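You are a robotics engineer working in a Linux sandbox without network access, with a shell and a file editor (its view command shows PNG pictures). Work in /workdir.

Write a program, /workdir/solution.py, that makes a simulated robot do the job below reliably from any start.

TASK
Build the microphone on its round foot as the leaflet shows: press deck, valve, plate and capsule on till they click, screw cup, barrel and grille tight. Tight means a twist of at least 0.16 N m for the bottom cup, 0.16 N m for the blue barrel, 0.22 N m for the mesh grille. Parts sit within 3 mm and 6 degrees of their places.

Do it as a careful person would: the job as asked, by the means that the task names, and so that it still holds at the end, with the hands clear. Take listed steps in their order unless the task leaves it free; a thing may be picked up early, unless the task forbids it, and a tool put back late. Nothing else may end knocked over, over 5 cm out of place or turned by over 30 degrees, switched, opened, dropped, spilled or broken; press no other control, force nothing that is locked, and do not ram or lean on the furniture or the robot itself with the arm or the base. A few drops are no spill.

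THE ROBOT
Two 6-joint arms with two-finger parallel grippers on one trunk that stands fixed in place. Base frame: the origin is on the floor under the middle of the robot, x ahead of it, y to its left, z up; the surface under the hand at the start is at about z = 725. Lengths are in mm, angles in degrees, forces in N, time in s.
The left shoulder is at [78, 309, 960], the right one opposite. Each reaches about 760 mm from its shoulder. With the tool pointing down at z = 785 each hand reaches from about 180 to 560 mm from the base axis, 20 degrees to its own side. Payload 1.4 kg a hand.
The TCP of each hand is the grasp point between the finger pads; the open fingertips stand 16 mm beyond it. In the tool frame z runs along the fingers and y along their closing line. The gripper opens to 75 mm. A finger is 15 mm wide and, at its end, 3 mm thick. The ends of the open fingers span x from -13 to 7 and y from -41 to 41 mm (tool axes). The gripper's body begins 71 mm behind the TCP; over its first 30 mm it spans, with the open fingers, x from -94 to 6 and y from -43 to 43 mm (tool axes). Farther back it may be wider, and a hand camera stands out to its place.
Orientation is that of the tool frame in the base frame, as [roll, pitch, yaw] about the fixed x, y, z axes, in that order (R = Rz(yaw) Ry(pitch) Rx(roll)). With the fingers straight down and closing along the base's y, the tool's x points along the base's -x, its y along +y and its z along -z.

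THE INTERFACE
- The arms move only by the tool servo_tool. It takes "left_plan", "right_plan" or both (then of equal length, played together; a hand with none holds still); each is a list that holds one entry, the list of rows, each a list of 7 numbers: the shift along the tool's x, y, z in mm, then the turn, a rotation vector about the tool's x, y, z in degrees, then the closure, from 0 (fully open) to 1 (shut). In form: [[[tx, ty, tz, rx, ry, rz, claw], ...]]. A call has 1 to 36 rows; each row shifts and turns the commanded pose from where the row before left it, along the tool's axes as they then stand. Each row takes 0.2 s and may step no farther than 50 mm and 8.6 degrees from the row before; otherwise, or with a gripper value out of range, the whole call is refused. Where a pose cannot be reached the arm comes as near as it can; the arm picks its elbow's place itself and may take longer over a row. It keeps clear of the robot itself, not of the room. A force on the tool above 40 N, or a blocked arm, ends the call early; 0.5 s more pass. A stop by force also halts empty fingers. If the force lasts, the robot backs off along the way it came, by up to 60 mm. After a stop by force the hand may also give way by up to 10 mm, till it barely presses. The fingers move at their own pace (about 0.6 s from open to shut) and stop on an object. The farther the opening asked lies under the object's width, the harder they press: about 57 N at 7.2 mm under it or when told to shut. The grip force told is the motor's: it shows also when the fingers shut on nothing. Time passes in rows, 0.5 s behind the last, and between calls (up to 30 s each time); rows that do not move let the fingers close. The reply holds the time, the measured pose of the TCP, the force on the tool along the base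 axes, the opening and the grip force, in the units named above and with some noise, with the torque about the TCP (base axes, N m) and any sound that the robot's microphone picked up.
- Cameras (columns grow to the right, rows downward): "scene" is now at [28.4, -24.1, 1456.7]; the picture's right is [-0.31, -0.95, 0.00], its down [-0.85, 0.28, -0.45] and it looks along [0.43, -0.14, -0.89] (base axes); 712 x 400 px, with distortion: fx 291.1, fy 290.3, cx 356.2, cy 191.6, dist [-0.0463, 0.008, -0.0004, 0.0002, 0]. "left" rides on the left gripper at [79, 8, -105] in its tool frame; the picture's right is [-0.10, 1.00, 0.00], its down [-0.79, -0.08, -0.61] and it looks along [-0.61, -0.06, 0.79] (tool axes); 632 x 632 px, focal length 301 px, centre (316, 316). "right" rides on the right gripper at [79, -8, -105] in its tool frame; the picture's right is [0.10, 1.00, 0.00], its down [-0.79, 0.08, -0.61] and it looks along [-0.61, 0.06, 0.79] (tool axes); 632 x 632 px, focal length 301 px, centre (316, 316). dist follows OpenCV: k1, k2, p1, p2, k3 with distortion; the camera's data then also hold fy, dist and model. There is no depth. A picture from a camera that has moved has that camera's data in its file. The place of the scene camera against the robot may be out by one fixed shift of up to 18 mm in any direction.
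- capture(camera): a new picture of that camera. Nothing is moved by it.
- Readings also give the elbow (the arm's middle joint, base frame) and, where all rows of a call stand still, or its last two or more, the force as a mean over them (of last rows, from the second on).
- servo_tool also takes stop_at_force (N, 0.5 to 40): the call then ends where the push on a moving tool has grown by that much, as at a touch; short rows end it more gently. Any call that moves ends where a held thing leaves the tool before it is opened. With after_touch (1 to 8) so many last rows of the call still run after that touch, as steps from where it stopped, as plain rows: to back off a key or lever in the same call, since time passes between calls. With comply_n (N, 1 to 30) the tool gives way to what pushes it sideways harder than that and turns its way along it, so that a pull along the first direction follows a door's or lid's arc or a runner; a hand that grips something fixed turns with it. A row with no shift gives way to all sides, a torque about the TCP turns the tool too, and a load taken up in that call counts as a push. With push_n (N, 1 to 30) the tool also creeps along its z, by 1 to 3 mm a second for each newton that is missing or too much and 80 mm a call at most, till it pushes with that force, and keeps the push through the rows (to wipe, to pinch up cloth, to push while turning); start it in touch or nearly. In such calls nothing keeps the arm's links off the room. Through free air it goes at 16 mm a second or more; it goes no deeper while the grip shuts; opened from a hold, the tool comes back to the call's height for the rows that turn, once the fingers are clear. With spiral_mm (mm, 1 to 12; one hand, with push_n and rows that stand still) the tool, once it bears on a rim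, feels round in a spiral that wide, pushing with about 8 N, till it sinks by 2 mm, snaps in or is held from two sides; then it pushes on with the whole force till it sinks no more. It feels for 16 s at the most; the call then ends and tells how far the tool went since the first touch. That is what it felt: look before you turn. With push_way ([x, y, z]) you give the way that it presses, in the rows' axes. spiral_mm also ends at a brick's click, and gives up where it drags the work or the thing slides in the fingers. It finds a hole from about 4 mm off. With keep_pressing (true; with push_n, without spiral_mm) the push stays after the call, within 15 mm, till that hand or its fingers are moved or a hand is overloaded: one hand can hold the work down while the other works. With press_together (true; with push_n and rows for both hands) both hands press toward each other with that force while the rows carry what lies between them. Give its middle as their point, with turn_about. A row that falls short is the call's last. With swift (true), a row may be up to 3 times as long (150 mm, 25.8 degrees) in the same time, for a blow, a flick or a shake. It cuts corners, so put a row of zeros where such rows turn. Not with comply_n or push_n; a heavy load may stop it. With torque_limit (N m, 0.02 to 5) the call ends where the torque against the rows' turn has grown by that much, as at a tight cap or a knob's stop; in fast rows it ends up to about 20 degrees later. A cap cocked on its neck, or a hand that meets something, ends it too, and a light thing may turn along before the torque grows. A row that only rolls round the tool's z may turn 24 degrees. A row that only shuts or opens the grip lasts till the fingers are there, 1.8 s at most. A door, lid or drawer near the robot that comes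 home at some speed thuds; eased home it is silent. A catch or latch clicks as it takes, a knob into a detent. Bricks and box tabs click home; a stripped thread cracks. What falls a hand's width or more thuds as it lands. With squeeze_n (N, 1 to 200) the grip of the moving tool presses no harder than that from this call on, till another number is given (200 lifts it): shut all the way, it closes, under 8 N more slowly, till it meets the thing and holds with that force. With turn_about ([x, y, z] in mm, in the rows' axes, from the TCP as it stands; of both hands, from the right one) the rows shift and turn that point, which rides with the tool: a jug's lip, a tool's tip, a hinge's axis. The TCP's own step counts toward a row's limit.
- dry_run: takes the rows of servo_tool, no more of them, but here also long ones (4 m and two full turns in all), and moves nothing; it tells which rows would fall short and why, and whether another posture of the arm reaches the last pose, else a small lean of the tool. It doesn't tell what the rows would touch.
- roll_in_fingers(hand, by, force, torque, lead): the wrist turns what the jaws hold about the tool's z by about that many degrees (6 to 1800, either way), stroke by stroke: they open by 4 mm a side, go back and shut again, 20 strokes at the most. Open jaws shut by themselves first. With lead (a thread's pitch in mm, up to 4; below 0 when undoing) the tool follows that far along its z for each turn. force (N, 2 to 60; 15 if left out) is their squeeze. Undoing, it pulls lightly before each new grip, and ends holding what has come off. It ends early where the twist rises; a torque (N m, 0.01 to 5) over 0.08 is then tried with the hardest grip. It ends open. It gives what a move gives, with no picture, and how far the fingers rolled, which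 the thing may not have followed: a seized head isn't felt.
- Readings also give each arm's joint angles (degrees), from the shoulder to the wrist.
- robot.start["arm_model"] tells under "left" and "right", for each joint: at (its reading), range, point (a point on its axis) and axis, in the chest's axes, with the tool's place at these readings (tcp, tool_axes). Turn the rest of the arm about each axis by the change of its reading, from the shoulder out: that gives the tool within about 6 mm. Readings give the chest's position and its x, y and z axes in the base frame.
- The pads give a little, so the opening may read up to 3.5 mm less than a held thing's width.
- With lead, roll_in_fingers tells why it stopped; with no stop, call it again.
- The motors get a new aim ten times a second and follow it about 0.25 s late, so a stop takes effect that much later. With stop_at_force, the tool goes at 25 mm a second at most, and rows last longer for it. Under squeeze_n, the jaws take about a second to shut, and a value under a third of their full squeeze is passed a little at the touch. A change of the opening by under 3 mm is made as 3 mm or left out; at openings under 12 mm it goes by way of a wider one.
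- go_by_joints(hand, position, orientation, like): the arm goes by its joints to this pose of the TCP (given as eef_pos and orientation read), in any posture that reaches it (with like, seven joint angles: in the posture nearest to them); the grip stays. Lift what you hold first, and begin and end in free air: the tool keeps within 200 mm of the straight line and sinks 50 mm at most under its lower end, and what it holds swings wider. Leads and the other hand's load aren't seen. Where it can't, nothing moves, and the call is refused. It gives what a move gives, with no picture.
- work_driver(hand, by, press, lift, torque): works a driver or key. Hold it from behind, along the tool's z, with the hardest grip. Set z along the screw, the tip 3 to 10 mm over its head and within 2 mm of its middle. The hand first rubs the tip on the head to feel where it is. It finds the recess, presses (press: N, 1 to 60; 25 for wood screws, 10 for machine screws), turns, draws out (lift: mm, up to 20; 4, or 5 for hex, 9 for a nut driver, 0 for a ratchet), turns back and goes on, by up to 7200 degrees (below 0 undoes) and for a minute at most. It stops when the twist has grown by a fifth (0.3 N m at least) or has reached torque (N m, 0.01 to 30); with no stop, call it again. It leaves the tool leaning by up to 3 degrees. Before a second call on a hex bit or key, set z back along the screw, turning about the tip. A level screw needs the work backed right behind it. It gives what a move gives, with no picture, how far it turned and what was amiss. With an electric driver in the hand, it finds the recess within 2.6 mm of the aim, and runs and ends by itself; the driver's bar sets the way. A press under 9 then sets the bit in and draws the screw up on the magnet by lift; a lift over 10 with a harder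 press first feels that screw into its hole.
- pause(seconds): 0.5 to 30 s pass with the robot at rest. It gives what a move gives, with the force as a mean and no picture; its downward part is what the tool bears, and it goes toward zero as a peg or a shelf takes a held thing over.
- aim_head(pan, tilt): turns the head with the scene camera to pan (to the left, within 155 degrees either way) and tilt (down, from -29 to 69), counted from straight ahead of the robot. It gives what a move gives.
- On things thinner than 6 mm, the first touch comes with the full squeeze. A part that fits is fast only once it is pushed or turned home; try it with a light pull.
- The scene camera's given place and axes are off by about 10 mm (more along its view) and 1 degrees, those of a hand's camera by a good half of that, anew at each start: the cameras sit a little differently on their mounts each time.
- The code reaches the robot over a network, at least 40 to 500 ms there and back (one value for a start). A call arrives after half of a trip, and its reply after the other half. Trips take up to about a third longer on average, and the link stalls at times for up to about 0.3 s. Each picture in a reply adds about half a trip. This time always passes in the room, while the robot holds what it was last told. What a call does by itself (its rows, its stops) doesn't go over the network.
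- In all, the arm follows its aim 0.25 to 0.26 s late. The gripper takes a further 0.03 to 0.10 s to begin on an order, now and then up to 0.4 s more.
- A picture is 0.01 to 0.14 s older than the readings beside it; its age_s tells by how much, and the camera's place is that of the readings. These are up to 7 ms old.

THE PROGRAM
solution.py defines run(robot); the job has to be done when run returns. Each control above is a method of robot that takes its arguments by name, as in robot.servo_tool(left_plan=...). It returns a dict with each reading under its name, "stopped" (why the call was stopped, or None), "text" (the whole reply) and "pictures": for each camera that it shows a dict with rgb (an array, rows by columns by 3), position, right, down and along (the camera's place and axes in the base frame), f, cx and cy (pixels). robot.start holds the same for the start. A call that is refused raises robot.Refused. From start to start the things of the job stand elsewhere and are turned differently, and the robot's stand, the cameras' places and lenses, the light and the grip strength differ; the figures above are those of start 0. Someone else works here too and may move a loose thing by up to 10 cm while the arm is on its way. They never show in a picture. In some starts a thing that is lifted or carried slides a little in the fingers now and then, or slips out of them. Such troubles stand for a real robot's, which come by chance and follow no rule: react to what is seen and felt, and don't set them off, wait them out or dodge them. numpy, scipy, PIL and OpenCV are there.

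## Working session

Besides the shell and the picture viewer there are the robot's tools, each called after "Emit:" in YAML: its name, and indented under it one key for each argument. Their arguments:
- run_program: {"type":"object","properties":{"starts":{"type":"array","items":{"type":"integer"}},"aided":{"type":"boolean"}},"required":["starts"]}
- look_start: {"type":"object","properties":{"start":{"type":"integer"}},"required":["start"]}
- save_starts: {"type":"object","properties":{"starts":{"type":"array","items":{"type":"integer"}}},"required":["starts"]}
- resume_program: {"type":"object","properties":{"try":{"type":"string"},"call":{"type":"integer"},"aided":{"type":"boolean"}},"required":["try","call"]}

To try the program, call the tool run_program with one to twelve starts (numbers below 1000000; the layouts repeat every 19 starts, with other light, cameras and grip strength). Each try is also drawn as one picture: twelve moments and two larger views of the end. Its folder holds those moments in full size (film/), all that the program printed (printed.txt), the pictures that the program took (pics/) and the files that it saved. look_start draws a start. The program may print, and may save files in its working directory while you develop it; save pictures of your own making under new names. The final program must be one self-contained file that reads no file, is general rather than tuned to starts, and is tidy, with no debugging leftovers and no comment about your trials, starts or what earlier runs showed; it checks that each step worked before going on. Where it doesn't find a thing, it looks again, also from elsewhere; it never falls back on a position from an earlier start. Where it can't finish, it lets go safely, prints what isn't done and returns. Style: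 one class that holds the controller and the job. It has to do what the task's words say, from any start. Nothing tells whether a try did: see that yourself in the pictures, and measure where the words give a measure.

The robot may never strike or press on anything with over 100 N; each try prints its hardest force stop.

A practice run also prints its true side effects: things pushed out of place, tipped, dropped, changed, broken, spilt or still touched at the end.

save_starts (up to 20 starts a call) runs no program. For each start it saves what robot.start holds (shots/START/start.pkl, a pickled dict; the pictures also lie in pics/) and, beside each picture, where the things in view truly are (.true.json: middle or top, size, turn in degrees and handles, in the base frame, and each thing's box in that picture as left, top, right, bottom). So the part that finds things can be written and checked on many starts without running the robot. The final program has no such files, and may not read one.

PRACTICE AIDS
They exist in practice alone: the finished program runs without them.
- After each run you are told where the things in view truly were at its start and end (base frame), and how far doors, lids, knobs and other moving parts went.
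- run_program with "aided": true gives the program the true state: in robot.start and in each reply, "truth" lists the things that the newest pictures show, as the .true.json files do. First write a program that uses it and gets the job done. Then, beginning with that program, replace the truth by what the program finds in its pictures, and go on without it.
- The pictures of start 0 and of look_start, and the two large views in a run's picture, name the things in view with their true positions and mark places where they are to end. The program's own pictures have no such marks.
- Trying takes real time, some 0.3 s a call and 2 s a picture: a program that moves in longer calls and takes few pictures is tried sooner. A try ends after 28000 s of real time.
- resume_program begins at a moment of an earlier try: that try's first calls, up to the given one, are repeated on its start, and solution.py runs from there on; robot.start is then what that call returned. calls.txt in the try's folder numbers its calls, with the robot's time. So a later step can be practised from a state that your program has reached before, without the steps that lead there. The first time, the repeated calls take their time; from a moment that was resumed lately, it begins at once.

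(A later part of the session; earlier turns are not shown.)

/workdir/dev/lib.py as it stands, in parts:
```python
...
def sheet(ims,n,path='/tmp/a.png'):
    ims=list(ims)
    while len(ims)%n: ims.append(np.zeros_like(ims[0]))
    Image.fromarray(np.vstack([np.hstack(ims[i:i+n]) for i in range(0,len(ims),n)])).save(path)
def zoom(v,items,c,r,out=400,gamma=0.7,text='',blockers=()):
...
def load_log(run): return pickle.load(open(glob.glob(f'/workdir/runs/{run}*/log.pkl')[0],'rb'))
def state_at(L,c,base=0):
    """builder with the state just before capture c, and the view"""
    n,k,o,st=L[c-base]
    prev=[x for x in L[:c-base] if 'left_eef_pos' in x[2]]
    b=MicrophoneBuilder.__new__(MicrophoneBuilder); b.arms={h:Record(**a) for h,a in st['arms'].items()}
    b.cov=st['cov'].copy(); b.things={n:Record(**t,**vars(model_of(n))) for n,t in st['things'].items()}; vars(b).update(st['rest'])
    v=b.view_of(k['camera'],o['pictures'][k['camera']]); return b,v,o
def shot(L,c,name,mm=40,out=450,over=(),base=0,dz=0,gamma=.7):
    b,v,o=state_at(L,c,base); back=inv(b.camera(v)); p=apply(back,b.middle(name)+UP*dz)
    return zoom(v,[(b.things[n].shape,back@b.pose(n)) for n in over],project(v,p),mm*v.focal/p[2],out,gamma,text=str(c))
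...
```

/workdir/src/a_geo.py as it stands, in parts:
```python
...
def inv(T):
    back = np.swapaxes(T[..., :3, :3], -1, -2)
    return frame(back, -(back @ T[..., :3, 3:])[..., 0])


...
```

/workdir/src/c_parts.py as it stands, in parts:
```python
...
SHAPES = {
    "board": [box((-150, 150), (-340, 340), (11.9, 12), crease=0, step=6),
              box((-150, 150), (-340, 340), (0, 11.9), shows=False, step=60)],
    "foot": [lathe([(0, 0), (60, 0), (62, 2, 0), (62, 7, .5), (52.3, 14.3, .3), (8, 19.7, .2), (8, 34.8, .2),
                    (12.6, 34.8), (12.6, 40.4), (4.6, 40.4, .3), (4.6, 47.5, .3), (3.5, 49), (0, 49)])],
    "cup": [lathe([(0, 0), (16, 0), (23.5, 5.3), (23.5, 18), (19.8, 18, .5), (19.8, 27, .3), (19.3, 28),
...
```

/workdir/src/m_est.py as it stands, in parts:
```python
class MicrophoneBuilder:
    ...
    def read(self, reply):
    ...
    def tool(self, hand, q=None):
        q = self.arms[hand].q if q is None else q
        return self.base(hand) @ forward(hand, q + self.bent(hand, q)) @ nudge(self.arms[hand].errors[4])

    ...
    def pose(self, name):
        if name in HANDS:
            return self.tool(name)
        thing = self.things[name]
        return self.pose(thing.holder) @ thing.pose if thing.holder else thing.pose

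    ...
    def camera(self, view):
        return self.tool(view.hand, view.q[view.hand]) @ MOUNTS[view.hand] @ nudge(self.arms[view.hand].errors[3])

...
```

Emit:
run_program:
  starts: [19,24,27,31]
  aided: true

```text
start 19: the program ran to its end; ended at 138 s after 61 calls; force stops 0; side effects: none; picture: runs/017_start19/film.png
truly, at the start (base frame, mm): round microphone foot middle [587.0, 15.0, 761.0], turned 109.0 degrees; copper transformer middle [575.0, 206.0, 748.0], turned -156.0 degrees; green circuit card middle [411.0, 198.0, 767.0], turned -90.0 degrees; red trim ring middle [491.0, -331.0, 741.0], turned -9.0 degrees; yellow windscreen middle [317.0, -329.0, 752.0], turned 78.0 degrees; bottom cup middle [456.0, 195.0, 751.0], turned -91.0 degrees; valve deck middle [472.0, 75.0, 752.0], turned -8.0 degrees; slim glass valve middle [533.0, 149.0, 746.0], turned 127.0 degrees; blue barrel middle [306.0, 177.0, 748.0], turned 4.0 degrees; capsule plate middle [478.0, -167.0, 748.0], turned -105.0 degrees; gold capsule middle [323.0, -13.0, 733.0], turned 161.0 degrees; mesh grille middle [379.0, -227.0, 761.0], turned 10.0 degrees; teal t-shirt middle [503.0, 465.0, 760.0], its own corners (two of the hem, then the upper outer ends) [[423.0, 471.0, 727.0], [502.0, 491.0, 726.0], [521.0, 367.0, 726.0], [443.0, 538.0, 728.0]], the middle of its top edge [596.0, 413.0, 727.0], 18% lying open; microphone parts board middle [520.0, -30.0, 737.0], turned -90.0 degrees; red synth plug middle [400.0, -426.0, 744.0], turned 0.0 degrees; red synth plug middle [437.0, -426.0, 744.0], turned 0.0 degrees
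truly, at the end (base frame, mm): round microphone foot middle [587.0, 15.0, 761.0], turned 109.0 degrees; copper transformer middle [575.0, 206.0, 748.0], turned -156.0 degrees; green circuit card middle [411.0, 198.0, 767.0], turned -90.0 degrees; red trim ring middle [491.0, -331.0, 741.0], turned -9.0 degrees; yellow windscreen middle [317.0, -329.0, 752.0], turned 78.0 degrees; bottom cup middle [456.0, 195.0, 751.0], turned -91.0 degrees; valve deck middle [472.0, 75.0, 752.0], turned -8.0 degrees; slim glass valve middle [533.0, 149.0, 746.0], turned 127.0 degrees; blue barrel middle [306.0, 177.0, 748.0], turned 4.0 degrees; capsule plate middle [478.0, -167.0, 748.0], turned -105.0 degrees; gold capsule middle [331.0, -20.0, 733.0], turned 113.0 degrees; mesh grille middle [379.0, -227.0, 761.0], turned 10.0 degrees; microphone parts board middle [520.0, -30.0, 737.0], turned -90.0 degrees; teal t-shirt middle [503.0, 465.0, 760.0], its own corners (two of the hem, then the upper outer ends) [[423.0, 471.0, 727.0], [502.0, 491.0, 726.0], [521.0, 367.0, 726.0], [443.0, 538.0, 728.0]], the middle of its top edge [596.0, 413.0, 727.0], 18% lying open; red synth plug middle [437.0, -426.0, 744.0], turned 0.0 degrees; blue synth plug middle [474.0, -426.0, 744.0], turned 0.0 degrees
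   found foot42 ring33 wind26 card24 tran41 caps20 barr37 plat47 rack33 cup35 deck36 gril32 valv28 stan45
== surveyed call 26 t 35.3
   plan capsule 3.6s right rank 2 slant 98 steep 3 open 52 cost 31 -> LIE 243,-259
   look 28 r right 0.53/21/0.0 capsu 0.73/5/4.4
   look 30 r right 0.55/18/0.0 capsu 0.73/1/0.7
   settle r 0 calls miss 1.82 -> 1.82 [1.37 1.18 0.26] t 75.1
   settle r 0 calls miss 0.76 -> 0.76 [ 0.06 -0.37 -0.94] t 77.0
   grip r (0, 200) 0.0 44.0 t 78.1
   grip r (51.8,) 52.2 0.0 t 79.4
TROUBLE the fingers missed the capsule
   plan capsule 4.1s right rank 2 slant 98 steep 2 open 52 cost 29 -> LIE 244,-259
   look 37 r right 0.52/14/0.0 capsu 0.74/4/1.9
   look 39 r right 0.54/12/0.0 capsu 0.73/1/0.8
   settle r 0 calls miss 1.98 -> 1.98 [ 0.01  1.72 -1.4 ] t 94.0
   settle r 1 calls miss 1.08 -> 0.97 [ 0.5  -0.54  0.91] t 97.3
   grip r (0, 200) 0.0 41.0 t 98.6
   grip r (51.8,) 51.8 0.1 t 99.9
TROUBLE the fingers missed the capsule
   plan capsule 5.2s right rank 2 slant 98 steep 2 open 52 cost 28 -> LIE 242,-258
   look 47 r right 0.54/17/0.0 capsu 0.17/15/0.0!
   reconsider capsule True was 0.00 rival [0.27 0.72] shift [ 9.87 -7.73  0.96] turn 40
   plan capsule 5.0s right rank 2 slant 98 steep 3 open 52 cost 26 -> LIE 239,-257
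   look 49 r right 0.46/12/0.0 stand 0.80/3/1.7 plate 0.70/2/0.9 capsu 0.69/2/2.8
   look 51 r right 0.50/24/0.0 stand 0.70/1/0.3 capsu 0.66/0/0.8
   settle r 0 calls miss 1.36 -> 1.36 [ 1.19 -0.09 -0.93] t 124.2
   settle r 5 calls miss 2.05 -> 0.94 [ 0.82  0.3  -0.49] t 132.7
   grip r (0, 200) 0.0 33.1 t 134.0
   grip r (51.8,) 51.8 0.0 t 135.3
TROUBLE the fingers missed the capsule
Traceback (most recent call last):
  File "solution.py", line 1812, in run
    job(b)
    ~~~^^^
  File "solution.py", line 1830, in job
    for n in b.choose_site(): tries(b, b.fetch, n, n, True); b.tr(n)
                              ~~~~~^^^^^^^^^^^^^^^^^^^^^^^^
  File "solution.py", line 1822, in tries
    return f(*a)
  File "solution.py", line 1681, in fetch
    self.take(name, pick)
    ~~~~~~~~~^^^^^^^^^^^^
  File "solution.py", line 1395, in take
    self.pinch(name, pick)
    ~~~~~~~~~~^^^^^^^^^^^^
  File "solution.py", line 1389, in pinch
    raise RuntimeError(f"the fingers missed the {name}")
RuntimeError: the fingers missed the capsule

start 24: the program ran to its end; ended at 70 s after 31 calls; force stops 0; side effects: none; picture: runs/017_start24/film.png
truly, at the start (base frame, mm): round microphone foot middle [587.0, -7.0, 761.0], turned 148.0 degrees; copper transformer middle [432.0, 69.0, 748.0], turned -39.0 degrees; green circuit card middle [411.0, 198.0, 767.0], turned -90.0 degrees; red trim ring middle [499.0, -311.0, 741.0], turned -17.0 degrees; yellow windscreen middle [318.0, -323.0, 752.0], turned 6.0 degrees; bottom cup middle [567.0, 126.0, 751.0], turned -97.0 degrees; valve deck middle [439.0, 134.0, 752.0], turned 175.0 degrees; slim glass valve middle [558.0, 193.0, 746.0], turned -155.0 degrees; blue barrel middle [315.0, 232.0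, 748.0], turned -109.0 degrees; capsule plate middle [386.0, -44.0, 748.0], turned 174.0 degrees; gold capsule middle [345.0, -130.0, 733.0], turned 110.0 degrees; mesh grille middle [326.0, -210.0, 748.0], turned 159.0 degrees; red synth plug middle [400.0, -426.0, 744.0], turned 0.0 degrees; red synth plug middle [437.0, -426.0, 744.0], turned 0.0 degrees; blue synth plug middle [474.0, -426.0, 744.0], turned 0.0 degrees; teal t-shirt middle [503.0, 465.0, 760.0], its own corners (two of the hem, then the upper outer ends) [[423.0, 471.0, 727.0], [502.0, 491.0, 726.0], [521.0, 367.0, 726.0], [443.0, 538.0, 728.0]], the middle of its top edge [596.0, 413.0, 727.0], 18% lying open
truly, at the end (base frame, mm): round microphone foot middle [587.0, -7.0, 761.0], turned 148.0 degrees; copper transformer middle [432.0, 69.0, 748.0], turned -39.0 degrees; green circuit card middle [411.0, 198.0, 767.0], turned -90.0 degrees; red trim ring middle [499.0, -311.0, 741.0], turned -17.0 degrees; bottom cup middle [567.0, 126.0, 751.0], turned -97.0 degrees; valve deck middle [439.0, 134.0, 752.0], turned 175.0 degrees; slim glass valve middle [558.0, 193.0, 746.0], turned -155.0 degrees; blue barrel middle [315.0, 232.0, 748.0], turned -109.0 degrees; capsule plate middle [386.0, -44.0, 748.0], turned 174.0 degrees; gold capsule middle [345.0, -130.0, 733.0], turned 110.0 degrees; mesh grille middle [326.0, -210.0, 748.0], turned 159.0 degrees; microphone parts board middle [520.0, -30.0, 737.0], turned -90.0 degrees; microphone leaflet middle [794.0, -22.0, 858.0], turned -88.0 degrees; teal t-shirt middle [503.0, 465.0, 760.0], its own corners (two of the hem, then the upper outer ends) [[423.0, 471.0, 727.0], [502.0, 491.0, 726.0], [521.0, 367.0, 726.0], [443.0, 538.0, 728.0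]], the middle of its top edge [596.0, 413.0, 727.0], 18% lying open; green synth plug middle [585.0, -426.0, 744.0], turned 0.0 degrees; orange synth plug middle [622.0, -426.0, 744.0], turned 0.0 degrees

   reconsider foot False was 0.51 rival [0.22 0.6 ] shift [-1.1  -1.09  0.65] turn 1
   look 30 r right 0.87/3/0.0 foot 0.56/1/1.6
  r = _umath_linalg.det(a, signature=signature)
Traceback (most recent call last):
  File "solution.py", line 1812, in run
    job(b)
    ~~~^^^
  File "solution.py", line 1832, in job
    while 'foot' not in b.fitted: tries(b, b.place_foot, 'foot')
                                  ~~~~~^^^^^^^^^^^^^^^^^^^^^^^^^
  File "solution.py", line 1822, in tries
    return f(*a)
  File "solution.py", line 1667, in place_foot
    self.pinch("foot", pick)
    ~~~~~~~~~~^^^^^^^^^^^^^^
  File "solution.py", line 1382, in pinch
    self.settle(hand, rise(4) @ self.pose(name) @ pick.grasp, 2, tries=2)
    ~~~~~~~~~~~^^^^^^^^^^^^^^^^^^^^^^^^^^^^^^^^^^^^^^^^^^^^^^^^^^^^^^^^^^
  File "solution.py", line 1777, in settle
    n = s.robot.n(); m0 = s.corrections(hand, T, point, dipping)[1]; r = MicrophoneBuilder.settle(s, hand, T, within, point, tries, dipping)
                                                                         ~~~~~~~~~~~~~~~~~~~~~~~~^^^^^^^^^^^^^^^^^^^^^^^^^^^^^^^^^^^^^^^^^^^
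  File "solution.py", line 1199, in settle
    steps, miss = self.corrections(hand, T, point, dipping)
                  ~~~~~~~~~~~~~~~~^^^^^^^^^^^^^^^^^^^^^^^^^
  File "solution.py", line 1186, in corrections
    miss = weights * np.r_[apply(T - here, point), gap(here, T)[3:]]
                                                   ~~~^^^^^^^^^
  File "solution.py", line 76, in gap
    return np.r_[T1[:3, 3] - T0[:3, 3], Rotation.from_matrix(T1[:3, :3] @ T0[:3, :3].T).as_rotvec()]
                                        ~~~~~~~~~~~~~~~~~~~~^^^^^^^^^^^^^^^^^^^^^^^^^^^
  File "scipy/spatial/transform/_rotation.pyx", line 1159, in scipy.spatial.transform._rotation.Rotation.from_matrix
numpy.linalg.LinAlgError: SVD did not converge

start 27: the program ran to its end; ended at 127 s after 61 calls; force stops 0; side effects: none; picture: runs/017_start27/film.png
truly, at the start (base frame, mm): round microphone foot middle [490.0, -30.0, 761.0], turned -90.0 degrees; copper transformer middle [450.0, 208.0, 748.0], turned -91.0 degrees; green circuit card middle [411.0, 198.0, 767.0], turned -90.0 degrees; red trim ring middle [574.0, -226.0, 741.0], turned 166.0 degrees; yellow windscreen middle [325.0, -298.0, 752.0], turned 136.0 degrees; bottom cup middle [410.0, 125.0, 751.0], turned -90.0 degrees; valve deck middle [519.0, 144.0, 752.0], turned -35.0 degrees; slim glass valve middle [504.0, 95.0, 746.0], turned 92.0 degrees; blue barrel middle [385.0, 282.0, 760.0], turned -56.0 degrees; capsule plate middle [324.0, -81.0, 736.0], turned -124.0 degrees; gold capsule middle [473.0, -164.0, 745.0], turned -54.0 degrees; mesh grille middle [311.0, -202.0, 748.0], turned -141.0 degrees; teal t-shirt middle [503.0, 465.0, 760.0], its own corners (two of the hem, then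 the upper outer ends) [[423.0, 471.0, 727.0], [502.0, 491.0, 726.0], [521.0, 367.0, 726.0], [443.0, 538.0, 728.0]], the middle of its top edge [596.0, 413.0, 727.0], 18% lying open; red synth plug middle [400.0, -426.0, 744.0], turned 0.0 degrees; red synth plug middle [437.0, -426.0, 744.0], turned 0.0 degrees; blue synth plug middle [474.0, -426.0, 744.0], turned 0.0 degrees
truly, at the end (base frame, mm): round microphone foot middle [490.0, -30.0, 761.0], turned -90.0 degrees; copper transformer middle [450.0, 208.0, 748.0], turned -91.0 degrees; green circuit card middle [411.0, 198.0, 767.0], turned -90.0 degrees; red trim ring middle [574.0, -226.0, 741.0], turned 166.0 degrees; yellow windscreen middle [325.0, -298.0, 752.0], turned 136.0 degrees; bottom cup middle [410.0, 125.0, 751.0], turned -90.0 degrees; valve deck middle [519.0, 144.0, 752.0], turned -35.0 degrees; slim glass valve middle [504.0, 95.0, 746.0], turned 92.0 degrees; blue barrel middle [385.0, 282.0, 760.0], turned -56.0 degrees; capsule plate middle [332.0, -90.0, 736.0], turned -124.0 degrees; gold capsule middle [473.0, -164.0, 745.0], turned -54.0 degrees; mesh grille middle [311.0, -202.0, 748.0], turned -141.0 degrees; microphone parts board middle [520.0, -30.0, 737.0], turned -90.0 degrees; teal t-shirt middle [503.0, 465.0, 760.0], its own corners (two of the hem, then the upper outer ends) [[423.0, 471.0, 727.0], [502.0, 491.0, 726.0], [521.0, 367.0, 726.0], [443.0, 538.0, 728.0]], the middle of its top edge [596.0, 413.0, 727.0], 18% lying open; red synth plug middle [437.0, -426.0, 744.0], turned 0.0 degrees; blue synth plug middle [474.0, -426.0, 744.0], turned 0.0 degrees
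   found foot43 ring32 wind34 card26 tran45 caps34 barr34 plat42 rack34 cup36 deck38 gril29 valv29 stan44
== surveyed call 26 t 32.7
   plan plate 5.3s right rank 0 slant 0 steep 0 open 61 cost 14 -> up 250,-340
   look 28 r right 0.52/8/0.0 grill 0.59/9/2.4 capsu 0.79/6/1.4 plate 0.77/4/0.7
   look 30 r right 0.56/7/0.0 grill 0.63/4/0.7 capsu 0.76/2/0.3 plate 0.74/2/0.4
   settle r 1 calls miss 2.18 -> 0.53 [-0.23  0.21  0.62] t 72.9
   settle r 3 calls miss 1.00 -> 1.20 [-0.68 -0.78 -0.86] t 78.5
   grip r (0, 200) 4.4 59.5 t 79.8
   grip r (60.8,) 60.9 0.0 t 81.0
TROUBLE the fingers missed the plate
   plan plate 5.6s right rank 0 slant 0 steep 0 open 61 cost 14 -> up 250,-260
   look 41 r right 0.52/7/0.0 grill 0.58/3/0.8 capsu 0.79/1/0.1 plate 0.79/6/4.0
   look 43 r right 0.54/9/0.0 grill 0.56/2/0.5 capsu 0.77/1/0.1 plate 0.75/2/0.3
   settle r 0 calls miss 1.47 -> 1.47 [ 0.3   0.73 -1.78] t 96.3
   settle r 0 calls miss 0.79 -> 0.79 [-0.13  0.6  -0.72] t 98.2
   grip r (0, 200) 4.4 59.5 t 99.4
   grip r (60.8,) 60.5 0.1 t 100.6
TROUBLE the fingers missed the plate
   plan plate 4.8s right rank 0 slant 0 steep 1 open 61 cost 14 -> up 250,-260
   look 50 r right 0.51/10/0.0 grill 0.59/1/0.5 capsu 0.79/1/0.3 plate 0.77/6/4.5
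   look 52 r right 0.55/12/0.0 grill 0.58/1/0.4 capsu 0.78/1/0.3 plate 0.76/1/0.3
   settle r 0 calls miss 1.56 -> 1.56 [ 0.17  1.21 -1.39] t 115.0
   settle r 4 calls miss 1.56 -> 1.49 [1.19 0.18 1.26] t 121.8
   grip r (0, 200) 4.4 60.3 t 123.0
   grip r (60.8,) 61.2 0.1 t 124.6
TROUBLE the fingers missed the plate
Traceback (most recent call last):
  File "solution.py", line 1812, in run
    job(b)
    ~~~^^^
  File "solution.py", line 1830, in job
    for n in b.choose_site(): tries(b, b.fetch, n, n, True); b.tr(n)
                              ~~~~~^^^^^^^^^^^^^^^^^^^^^^^^
  File "solution.py", line 1822, in tries
    return f(*a)
  File "solution.py", line 1681, in fetch
    self.take(name, pick)
    ~~~~~~~~~^^^^^^^^^^^^
  File "solution.py", line 1395, in take
    self.pinch(name, pick)
    ~~~~~~~~~~^^^^^^^^^^^^
  File "solution.py", line 1389, in pinch
    raise RuntimeError(f"the fingers missed the {name}")
RuntimeError: the fingers missed the plate

start 31: the program ran to its end; ended at 745 s after 340 calls; force stops 0; side effects: pb mic valve is still touched; picture: runs/017_start31/film.png
truly, at the start (base frame, mm): round microphone foot middle [611.0, 7.0, 761.0], turned 70.0 degrees; copper transformer middle [628.0, 131.0, 748.0], turned -49.0 degrees; green circuit card middle [461.0, 198.0, 767.0], turned -90.0 degrees; red trim ring middle [607.0, -290.0, 741.0], turned -108.0 degrees; yellow windscreen middle [460.0, -335.0, 764.0], turned -90.0 degrees; bottom cup middle [460.0, 125.0, 751.0], turned -90.0 degrees; valve deck middle [550.0, 208.0, 752.0], turned -114.0 degrees; slim glass valve middle [455.0, 58.0, 761.0], turned -90.0 degrees; blue barrel middle [364.0, 221.0, 748.0], turned 105.0 degrees; capsule plate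 middle [485.0, -164.0, 748.0], turned -178.0 degrees; gold capsule middle [414.0, 31.0, 740.0], turned -93.0 degrees; mesh grille middle [331.0, -186.0, 749.0], turned -108.0 degrees; microphone parts board middle [570.0, -30.0, 737.0], turned -90.0 degrees; red synth plug middle [450.0, -426.0, 744.0], turned 0.0 degrees; red synth plug middle [487.0, -426.0, 744.0], turned 0.0 degrees
truly, at the end (base frame, mm): round microphone foot middle [286.0, -23.0, 749.0], turned 100.0 degrees; green circuit card middle [459.0, 198.0, 767.0], turned -90.0 degrees; red trim ring middle [607.0, -290.0, 741.0], turned -108.0 degrees; yellow windscreen middle [460.0, -335.0, 764.0], turned -90.0 degrees; bottom cup middle [286.0, -23.0, 779.0], turned -86.0 degrees; valve deck middle [286.0, -23.0, 808.0], turned -159.0 degrees; slim glass valve middle [285.0, -17.0, 841.0], turned -70.0 degrees; blue barrel middle [364.0, 221.0, 748.0], turned 105.0 degrees; capsule plate middle [485.0, -164.0, 748.0], turned -178.0 degrees; gold capsule middle [414.0, 31.0, 740.0], turned -93.0 degrees; mesh grille middle [331.0, -186.0, 749.0], turned -108.0 degrees; red synth plug middle [450.0, -426.0, 744.0], turned 0.0 degrees; microphone parts board middle [570.0, -30.0, 737.0], turned -90.0 degrees; red synth plug middle [487.0, -426.0, 744.0], turned 0.0 degrees; red synth lead middle [469.0, -550.0, 740.0]; green synth plug middle [635.0, -426.0, 744.0], turned 0.0 degrees
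1 -0.3  7.7] [0.11, 0.04, 0.01] w 16.3
   look 312 l left 0.70/11/0.0 capsu 0.64/1/0.2 grill 0.61/59/0.0! stand 0.83/0/0.1 foot 0.89/2/0.1 cup 0.70/2/0.1 deck 0.42/11/0.1 valve 0.40/4/0.0
   look 313 r right 0.73/1/0.0 grill 0.29/5/0.0! foot 0.71/1/0.0 cup 0.47/2/0.0 deck 0.52/10/0.0 valve 0.37/4/0.3
   look 315 l left 0.70/12/0.0 capsu 0.61/2/0.1 grill 0.62/55/0.0! stand 0.81/0/0.1 foot 0.89/1/0.1 cup 0.68/2/0.1 deck 0.43/16/0.1 valve 0.41/1/0.0
   look 316 r right 0.73/1/0.0 grill 0.31/12/0.0! foot 0.71/1/0.0 cup 0.48/2/0.0 deck 0.53/11/0.1 valve 0.36/8/0.1
   settle l 3 calls miss 1.18 -> 0.39 [-1.65  1.61 -5.38] t 701.4
   rel dipped valve [1.69 0.55 9.92] tilt [-0.31 -0.15] t 703.4 F [-0.4  1.5  4.8] [0.02, -0.02, 0.01] w 16.3
   rel pre-wiggle valve [0.73 0.08 8.99] tilt [0.   0.01] t 706.2 F [ 1.9 -1.6 10.2] [0.15, 0.03, -0.01] w 16.3
   rel wiggled valve [0.52 0.32 9.  ] tilt [0.28 0.08] t 710.9 F [-0.1  0.3  8. ] [0.04, 0.0, -0.01] w 16.3
   look 324 l left 0.70/9/0.0 capsu 0.60/2/0.1 grill 0.60/56/0.0! stand 0.83/0/0.1 foot 0.88/2/0.1 cup 0.70/1/0.1 deck 0.44/6/0.1 valve 0.38/1/0.0
   look 325 r right 0.72/1/0.0 grill 0.31/12/0.0! foot 0.71/1/0.1 cup 0.49/3/0.1 deck 0.54/12/0.1 valve 0.40/6/0.4
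   look 327 l left 0.71/11/0.0 capsu 0.61/4/0.3 grill 0.60/61/0.0! stand 0.81/1/0.1 foot 0.88/4/0.2 cup 0.67/2/0.1 deck 0.40/29/0.0! valve 0.42/4/0.0
   look 328 r right 0.73/1/0.0 grill 0.30/15/0.0! foot 0.70/0/0.0 cup 0.48/3/0.0 deck 0.53/11/0.1 valve 0.34/7/0.3
   settle l 8 calls miss 3.95 -> 2.53 [ 0.16 -1.44 -3.17] t 733.5
   rel dipped valve [-0.3  -0.33  9.96] tilt [0.51 0.07] t 735.5 F [-2.3  1.9  6.1] [0.12, 0.03, 0.0] w 16.3
   rel pre-wiggle valve [-0.91 -0.01  8.8 ] tilt [ 0.39 -0.07] t 738.2 F [ 2.  -1.1  9. ] [0.08, 0.1, -0.04] w 16.3
   rel wiggled valve [-1.65  0.11  8.33] tilt [ 0.14 -0.22] t 742.9 F [1.7 2.  6.8] [0.09, 0.1, -0.04] w 16.3
Traceback (most recent call last):
  File "solution.py", line 1812, in run
    job(b)
    ~~~^^^
  File "solution.py", line 1837, in job
    b.fit(name); b.fitted.append(name); b.mark(name + '_done')
    ~~~~~^^^^^^
  File "solution.py", line 1591, in fit
    self.enter(name)
    ~~~~~~~~~~^^^^^^
  File "solution.py", line 1783, in enter
    def enter(s, name): MicrophoneBuilder.enter(s, name); s.rel(name, 'entered')
                        ~~~~~~~~~~~~~~~~~~~~~~~^^^^^^^^^
  File "solution.py", line 1526, in enter
    raise RuntimeError(f"the {name} doesn't go in")
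RuntimeError: the valve doesn't go in
```

```bash
cd /workdir; grep -v "^   look" runs/017_start31/printed.txt | cut -c1-170 | sed -n 1,200p | grep -v "settle\|stroke\|grip" | head -90; cat > /tmp/t6.py <<'E'
exec(open('/workdir/dev/lib.py').read())
ims=[]
def full(L,c,names):
    b,v,o=state_at(L,c); back=inv(b.camera(v))
    return zoom(v,[(v.grippers[v.hand],back@b.tool(v.hand))]+[(SHAPES[n],back@b.pose(n)) for n in names],(316,330),150,520,text=str(c))
L=load_log('017_start19'); ims+=[full(L,30,['capsule'])]
L=load_log('017_start27'); ims+=[full(L,30,['plate'])]
L=load_log('017_start31'); ims+=[shot(L,328,'valve',35,520,['valve','deck'],dz=-15)]
sheet(ims,3)
E
python /tmp/t6.py
```

```text
   found foot42 ring35 wind27 card30 tran36 caps24 barr33 plat45 rack24! cup35 deck39 gril29 valv25 stan36
== surveyed call 26 t 44.8
site [285. -30. 725.]
   reconsider foot False was 0.00 rival [0.17 0.16] shift [0. 0. 0.] turn 0
TROUBLE the foot isn't where it was
   found foot41
   truth foot [286.0, -23.0, 749.0] yaw 100.0 tilt 0 [725.0, 774.0] {} | est [282.96 -32.59 749.49] tilt 0.1
== foot call 52 t 135.1
   plan cup 1.1s left rank 0 slant 0 steep 1 open 69 cost 18 fit
   truth cup [460.0, 125.0, 801.0] yaw -90.0 tilt 0 [787.0, 815.0] {} | est [458.65 120.37 801.78] tilt 0.7
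== cup_held call 64 t 163.8
   watch right True 2.1s dist 345 slope 14 bearing 86 q [  4.85  20.89  40.69  38.75  25.53 -60.87]
   rel dipped cup [-0.24 -0.04  7.  ] tilt [0.17 0.79] t 193.7 F [ 0.2 -0.8  0.5] [0.06, 0.0, 0.01] w 46.2
   rel entered cup [-0.29  0.1   3.89] tilt [0.05 0.28] t 196.2 F [ 2.4 -0.9  7.1] [0.04, 0.15, -0.03] w 46.2
   rel pre-wiggle cup [-0.9   0.09  3.49] tilt [0.15 0.19] t 199.4 F [ 2.4 -0.2  6.1] [-0.04, 0.13, -0.04] w 46.2
   rel wiggled cup [-0.89  0.08  3.25] tilt [0.12 0.2 ] t 204.1 F [ 1.  -0.8  7.2] [0.04, 0.02, -0.03] w 46.2
   truth cup [286.0, -23.0, 783.0] yaw 123.0 tilt 0 [769.0, 797.0] {} | est [283.13 -27.65 782.5 ] tilt 0.3
   truth foot [286.0, -23.0, 750.0] yaw 100.0 tilt 0 [725.0, 774.0] {} | est [284.38 -29.21 749.45] tilt 0.1
   truth cup [286.0, -23.0, 782.0] yaw -27.0 tilt 0 [768.0, 796.0] {} | est [284.55 -26.85 782.38] tilt 0.3
   truth foot [286.0, -23.0, 749.0] yaw 100.0 tilt 0 [725.0, 774.0] {} | est [284.38 -29.21 749.45] tilt 0.1
   truth cup [286.0, -23.0, 782.0] yaw -176.0 tilt 0 [768.0, 796.0] {} | est [283.73 -26.83 780.61] tilt 0.5
   truth foot [286.0, -23.0, 749.0] yaw 100.0 tilt 0 [725.0, 774.0] {} | est [284.38 -29.21 749.45] tilt 0.1
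   truth cup [286.0, -23.0, 781.0] yaw 34.0 tilt 0 [767.0, 795.0] {} | est [285.05 -26.62 780.77] tilt 0.5
   truth foot [286.0, -23.0, 749.0] yaw 100.0 tilt 0 [725.0, 774.0] {} | est [284.38 -29.21 749.45] tilt 0.1
   truth cup [286.0, -23.0, 780.0] yaw -114.0 tilt 0 [766.0, 795.0] {} | est [285.35 -26.62 780.  ] tilt 0.3
   truth foot [286.0, -23.0, 749.0] yaw 100.0 tilt 0 [725.0, 774.0] {} | est [284.38 -29.21 749.45] tilt 0.1
   truth cup [286.0, -23.0, 780.0] yaw 96.0 tilt 0 [766.0, 794.0] {} | est [283.88 -26.9  778.7 ] tilt 0.3
   truth foot [286.0, -23.0, 749.0] yaw 100.0 tilt 0 [725.0, 774.0] {} | est [284.38 -29.21 749.45] tilt 0.1
   truth cup [286.0, -23.0, 779.0] yaw -53.0 tilt 0 [765.0, 793.0] {} | est [284.85 -26.58 778.97] tilt 0.6
   truth foot [286.0, -23.0, 749.0] yaw 100.0 tilt 0 [725.0, 774.0] {} | est [284.38 -29.21 749.45] tilt 0.1
   ! 140 servo_tool 351.3 stopped in row 7 (left hand): the torque grew by the amount asked; the commanded pose is now the measured one {'stopped in row 7 (left hand)': '
   truth cup [286.0, -23.0, 779.0] yaw -86.0 tilt 0 [765.0, 793.0] {} | est [282.74 -29.72 778.55] tilt 0.5
   truth foot [286.0, -23.0, 749.0] yaw 100.0 tilt 0 [725.0, 774.0] {} | est [284.38 -29.21 749.45] tilt 0.1
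   rel left cup [-0.01 -0.21  0.14] tilt [0.04 0.28] t 358.1
   truth cup [286.0, -23.0, 779.0] yaw -86.0 tilt 0 [765.0, 793.0] {} | est [284.02 -29.   779.48] tilt 0.2
   truth foot [286.0, -23.0, 749.0] yaw 100.0 tilt 0 [725.0, 774.0] {} | est [284.22 -29.02 749.44] tilt 0.1
== cup_done call 147 t 358.1
   plan transformer 4.2s left rank 0 slant 30 steep 30 open 50 cost 29 -> up 250,340
   plan transformer 1.9s left rank 1 slant 0 steep 0 open 50 cost 13 fit
   truth transformer [253.0, 345.0, 791.0] yaw 39.0 tilt 1 [780.0, 802.0] {} | est [250.46 340.34 790.76] tilt 0.3
== transformer_held call 179 t 432.2
   watch right True 1.0s dist 309 slope 8 bearing 98 q [  1.62  35.7   17.09  68.62  51.46 -91.56]
   rel dipped transformer [-0.44 -0.59  9.8 ] tilt [0.14 0.32] t 459.4 F [-0.6  1.6  0.8] [-0.03, 0.04, 0.02] w 26.5
   rel entered transformer [ 0.44 -0.    0.35] tilt [-0.06  0.11] t 461.9 F [ 0.2 -0.6  1.4] [0.03, 0.05, 0.02] w 26.5
   rel pre-wiggle transformer [ 0.93  0.08 -0.91] tilt [-0.14  0.13] t 465.4 F [ 0.8 -1.6  6.4] [0.05, 0.05, 0.01] w 26.5
   rel wiggled transformer [ 1.31 -0.   -1.27] tilt [-0.19  0.14] t 470.1 F [ 0.6 -0.3  6.8] [-0.04, 0.05, 0.02] w 26.5
   rel left transformer [ 1.32  0.12 -0.03] tilt [-0.81  0.04] t 476.3
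   truth transformer [285.0, -22.0, 794.0] yaw -85.0 tilt 0 [783.0, 805.0] {} | est [283.5  -27.76 794.67] tilt 0.8
   truth foot [286.0, -23.0, 749.0] yaw 100.0 tilt 0 [725.0, 774.0] {} | est [284.52 -28.52 749.42] tilt 0.2
== transformer_done call 202 t 476.3
   plan deck 0.8s left rank 0 slant 8 steep 7 open 61 cost 22 fit
   truth deck [550.0, 207.0, 806.0] yaw -114.0 tilt 0 [791.0, 821.0] {} | est [549.22 203.38 808.94] tilt 2.2
== deck_held call 211 t 498.6
   watch right True 0.4s dist 308 slope 5 bearing 98 q [  1.31  35.99  16.62  68.63  51.73 -91.62]
   rel dipped deck [-0.66  0.11 12.11] tilt [-0.53  0.08] t 526.0 F [-0.4  0.3  0. ] [0.01, -0.02, 0.02] w 37.4
   rel entered deck [ 0.72 -0.73  2.23] tilt [-0.15  0.18] t 528.6 F [ 1.4 -0.4  1.2] [0.02, 0.03, 0.0] w 37.4
   rel pre-wiggle deck [ 0.78 -0.86  1.58] tilt [-0.16  0.23] t 532.0 F [-1.1 -0.1  6.2] [0.05, -0.01, -0.01] w 37.4
   rel wiggled deck [ 0.83 -1.02  1.44] tilt [-0.17  0.26] t 536.6 F [ 0.3 -0.2  7.1] [0.1, -0.02, 0.01] w 37.4
   rel lean 7 deck [ 0.68 -1.4   0.73] tilt [-0.13  0.38] t 537.8 F [-1.3  1.9 10. ] [0.1, -0.02, 0.02] w 37.4
   rel lean 10 deck [ 0.78 -1.74 -0.52] tilt [-0.17  0.48] t 539.0 F [-0.7  0.3 12.9] [0.12, 0.02, -0.02] w 37.4
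   rel lean 13 deck [ 0.82 -1.87 -0.93] tilt [-0.17  0.48] t 540.3 F [-0.8  1.7 15.5] [0.09, 0.01, 0.01] w 37.4
   rel lean 16 deck [ 0.9  -2.14 -1.55] tilt [-0.2   0.57] t 541.5 F [-0.6  0.6 18.9] [0.04, 0.03, 0.01] w 37.4
   ! 235 servo_tool 542.8 None {'heard': 'snap'}
   rel lean 19 deck [ 0.11 -2.32 -2.25] tilt [0.15 0.75] t 542.8 F [-0.6 -1.7 21.9] [0.45, -0.11, 0.06] w 37.4
   rel left deck [-0.12 -0.71  1.11] tilt [2.23 1.74] t 550.6
   truth deck [286.0, -23.0, 808.0] yaw -159.0 tilt 0 [793.0, 823.0] {} | est [284.14 -28.24 809.73] tilt 2.7
   truth foot [286.0, -23.0, 749.0] yaw 100.0 tilt 0 [725.0, 774.0] {} | est [284.73 -28.5  749.39] tilt 0.3
== deck_done call 242 t 550.6
   plan valve 1.8s left rank 0 slant 0 steep 0 open 40 cost 19 fit
   pins 0.00 False
   pins 0.00 False
   truth valve [457.0, 56.0, 819.0] yaw -89.0 tilt 1 [797.0, 840.0] {} | est [457.59  50.37 823.08] tilt 0.8
== valve_held call 256 t 581.6
   watch right True 0.2s dist 315 slope 3 bearing 99 q [  1.2   36.33  16.38  68.89  51.89 -91.84]
   rel dipped valve [-0.24 -0.88  9.19] tilt [ 0.56 -1.09] t 604.0 F [-1.5  0.9  2.8] [0.02, 0.07, 0.0] w 16.3
   rel pre-wiggle valve [ 0.11 -0.84  8.71] tilt [-0.07  0.17] t 606.7 F [ 1.4 -4.8  4.5] [0.07, 0.02, 0.0] w 16.3
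   rel wiggled valve [-0.52 -0.52  8.51] tilt [0.19 0.65] t 611.4 F [ 1.3 -3.1  4. ] [0.04, 0.02, 0.02] w 16.3
   rel dipped valve [-0.26 -0.18  9.08] tilt [ 0.11 -0.87] t 635.4 F [-4.3  3.8  5.8] [0.02, 0.01, 0.05] w 16.3
   rel pre-wiggle valve [-1.02 -0.53  6.89] tilt [ 0.81 -0.39] t 638.0 F [ 1.7 -2.3 10.2] [0.11, 0.07, -0.01] w 16.3
   rel wiggled valve [-1.37  0.14  6.05] tilt [ 1.02 -0.17] t 642.6 F [ 0.3 -0.7  9.2] [0.05, 0.07, -0.01] w 16.3
   rel dipped valve [ 1.23 -1.92 10.25] tilt [-0.11  0.22] t 658.7 F [-1.3  1.2  5.8] [0.0, -0.06, 0.01] w 16.3
   rel pre-wiggle valve [ 1.23 -2.46  9.67] tilt [0.05 0.38] t 661.6 F [ 0.3 -0.7  8.8] [0.12, 0.03, 0.03] w 16.3
   rel wiggled valve [ 0.61 -2.24  9.34] tilt [0.26 0.42] t 666.2 F [ 1.1 -1.4 10.1] [0.04, 0.05, -0.02] w 16.3
   rel dipped valve [-1.05  0.    9.2 ] tilt [ 0.49 -0.14] t 680.4 F [-1.9  1.8  4.6] [0.07, -0.02, 0.07] w 16.3
   rel pre-wiggle valve [-0.76 -0.05  8.07] tilt [ 0.38 -0.08] t 683.0 F [ 0.4 -0.8  8.3] [0.11, 0.06, 0.01] w 16.3
   rel wiggled valve [-0.82  0.11  7.26] tilt [0.57 0.02] t 687.8 F [-0.1 -0.3  7.7] [0.11, 0.04, 0.01] w 16.3
   rel dipped valve [1.69 0.55 9.92] tilt [-0.31 -0.15] t 703.4 F [-0.4  1.5  4.8] [0.02, -0.02, 0.01] w 16.3
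   rel pre-wiggle valve [0.73 0.08 8.99] tilt [0.   0.01] t 706.2 F [ 1.9 -1.6 10.2] [0.15, 0.03, -0.01] w 16.3
   rel wiggled valve [0.52 0.32 9.  ] tilt [0.28 0.08] t 710.9 F [-0.1  0.3  8. ] [0.04, 0.0, -0.01] w 16.3
   rel dipped valve [-0.3  -0.33  9.96] tilt [0.51 0.07] t 735.5 F [-2.3  1.9  6.1] [0.12, 0.03, 0.0] w 16.3
```

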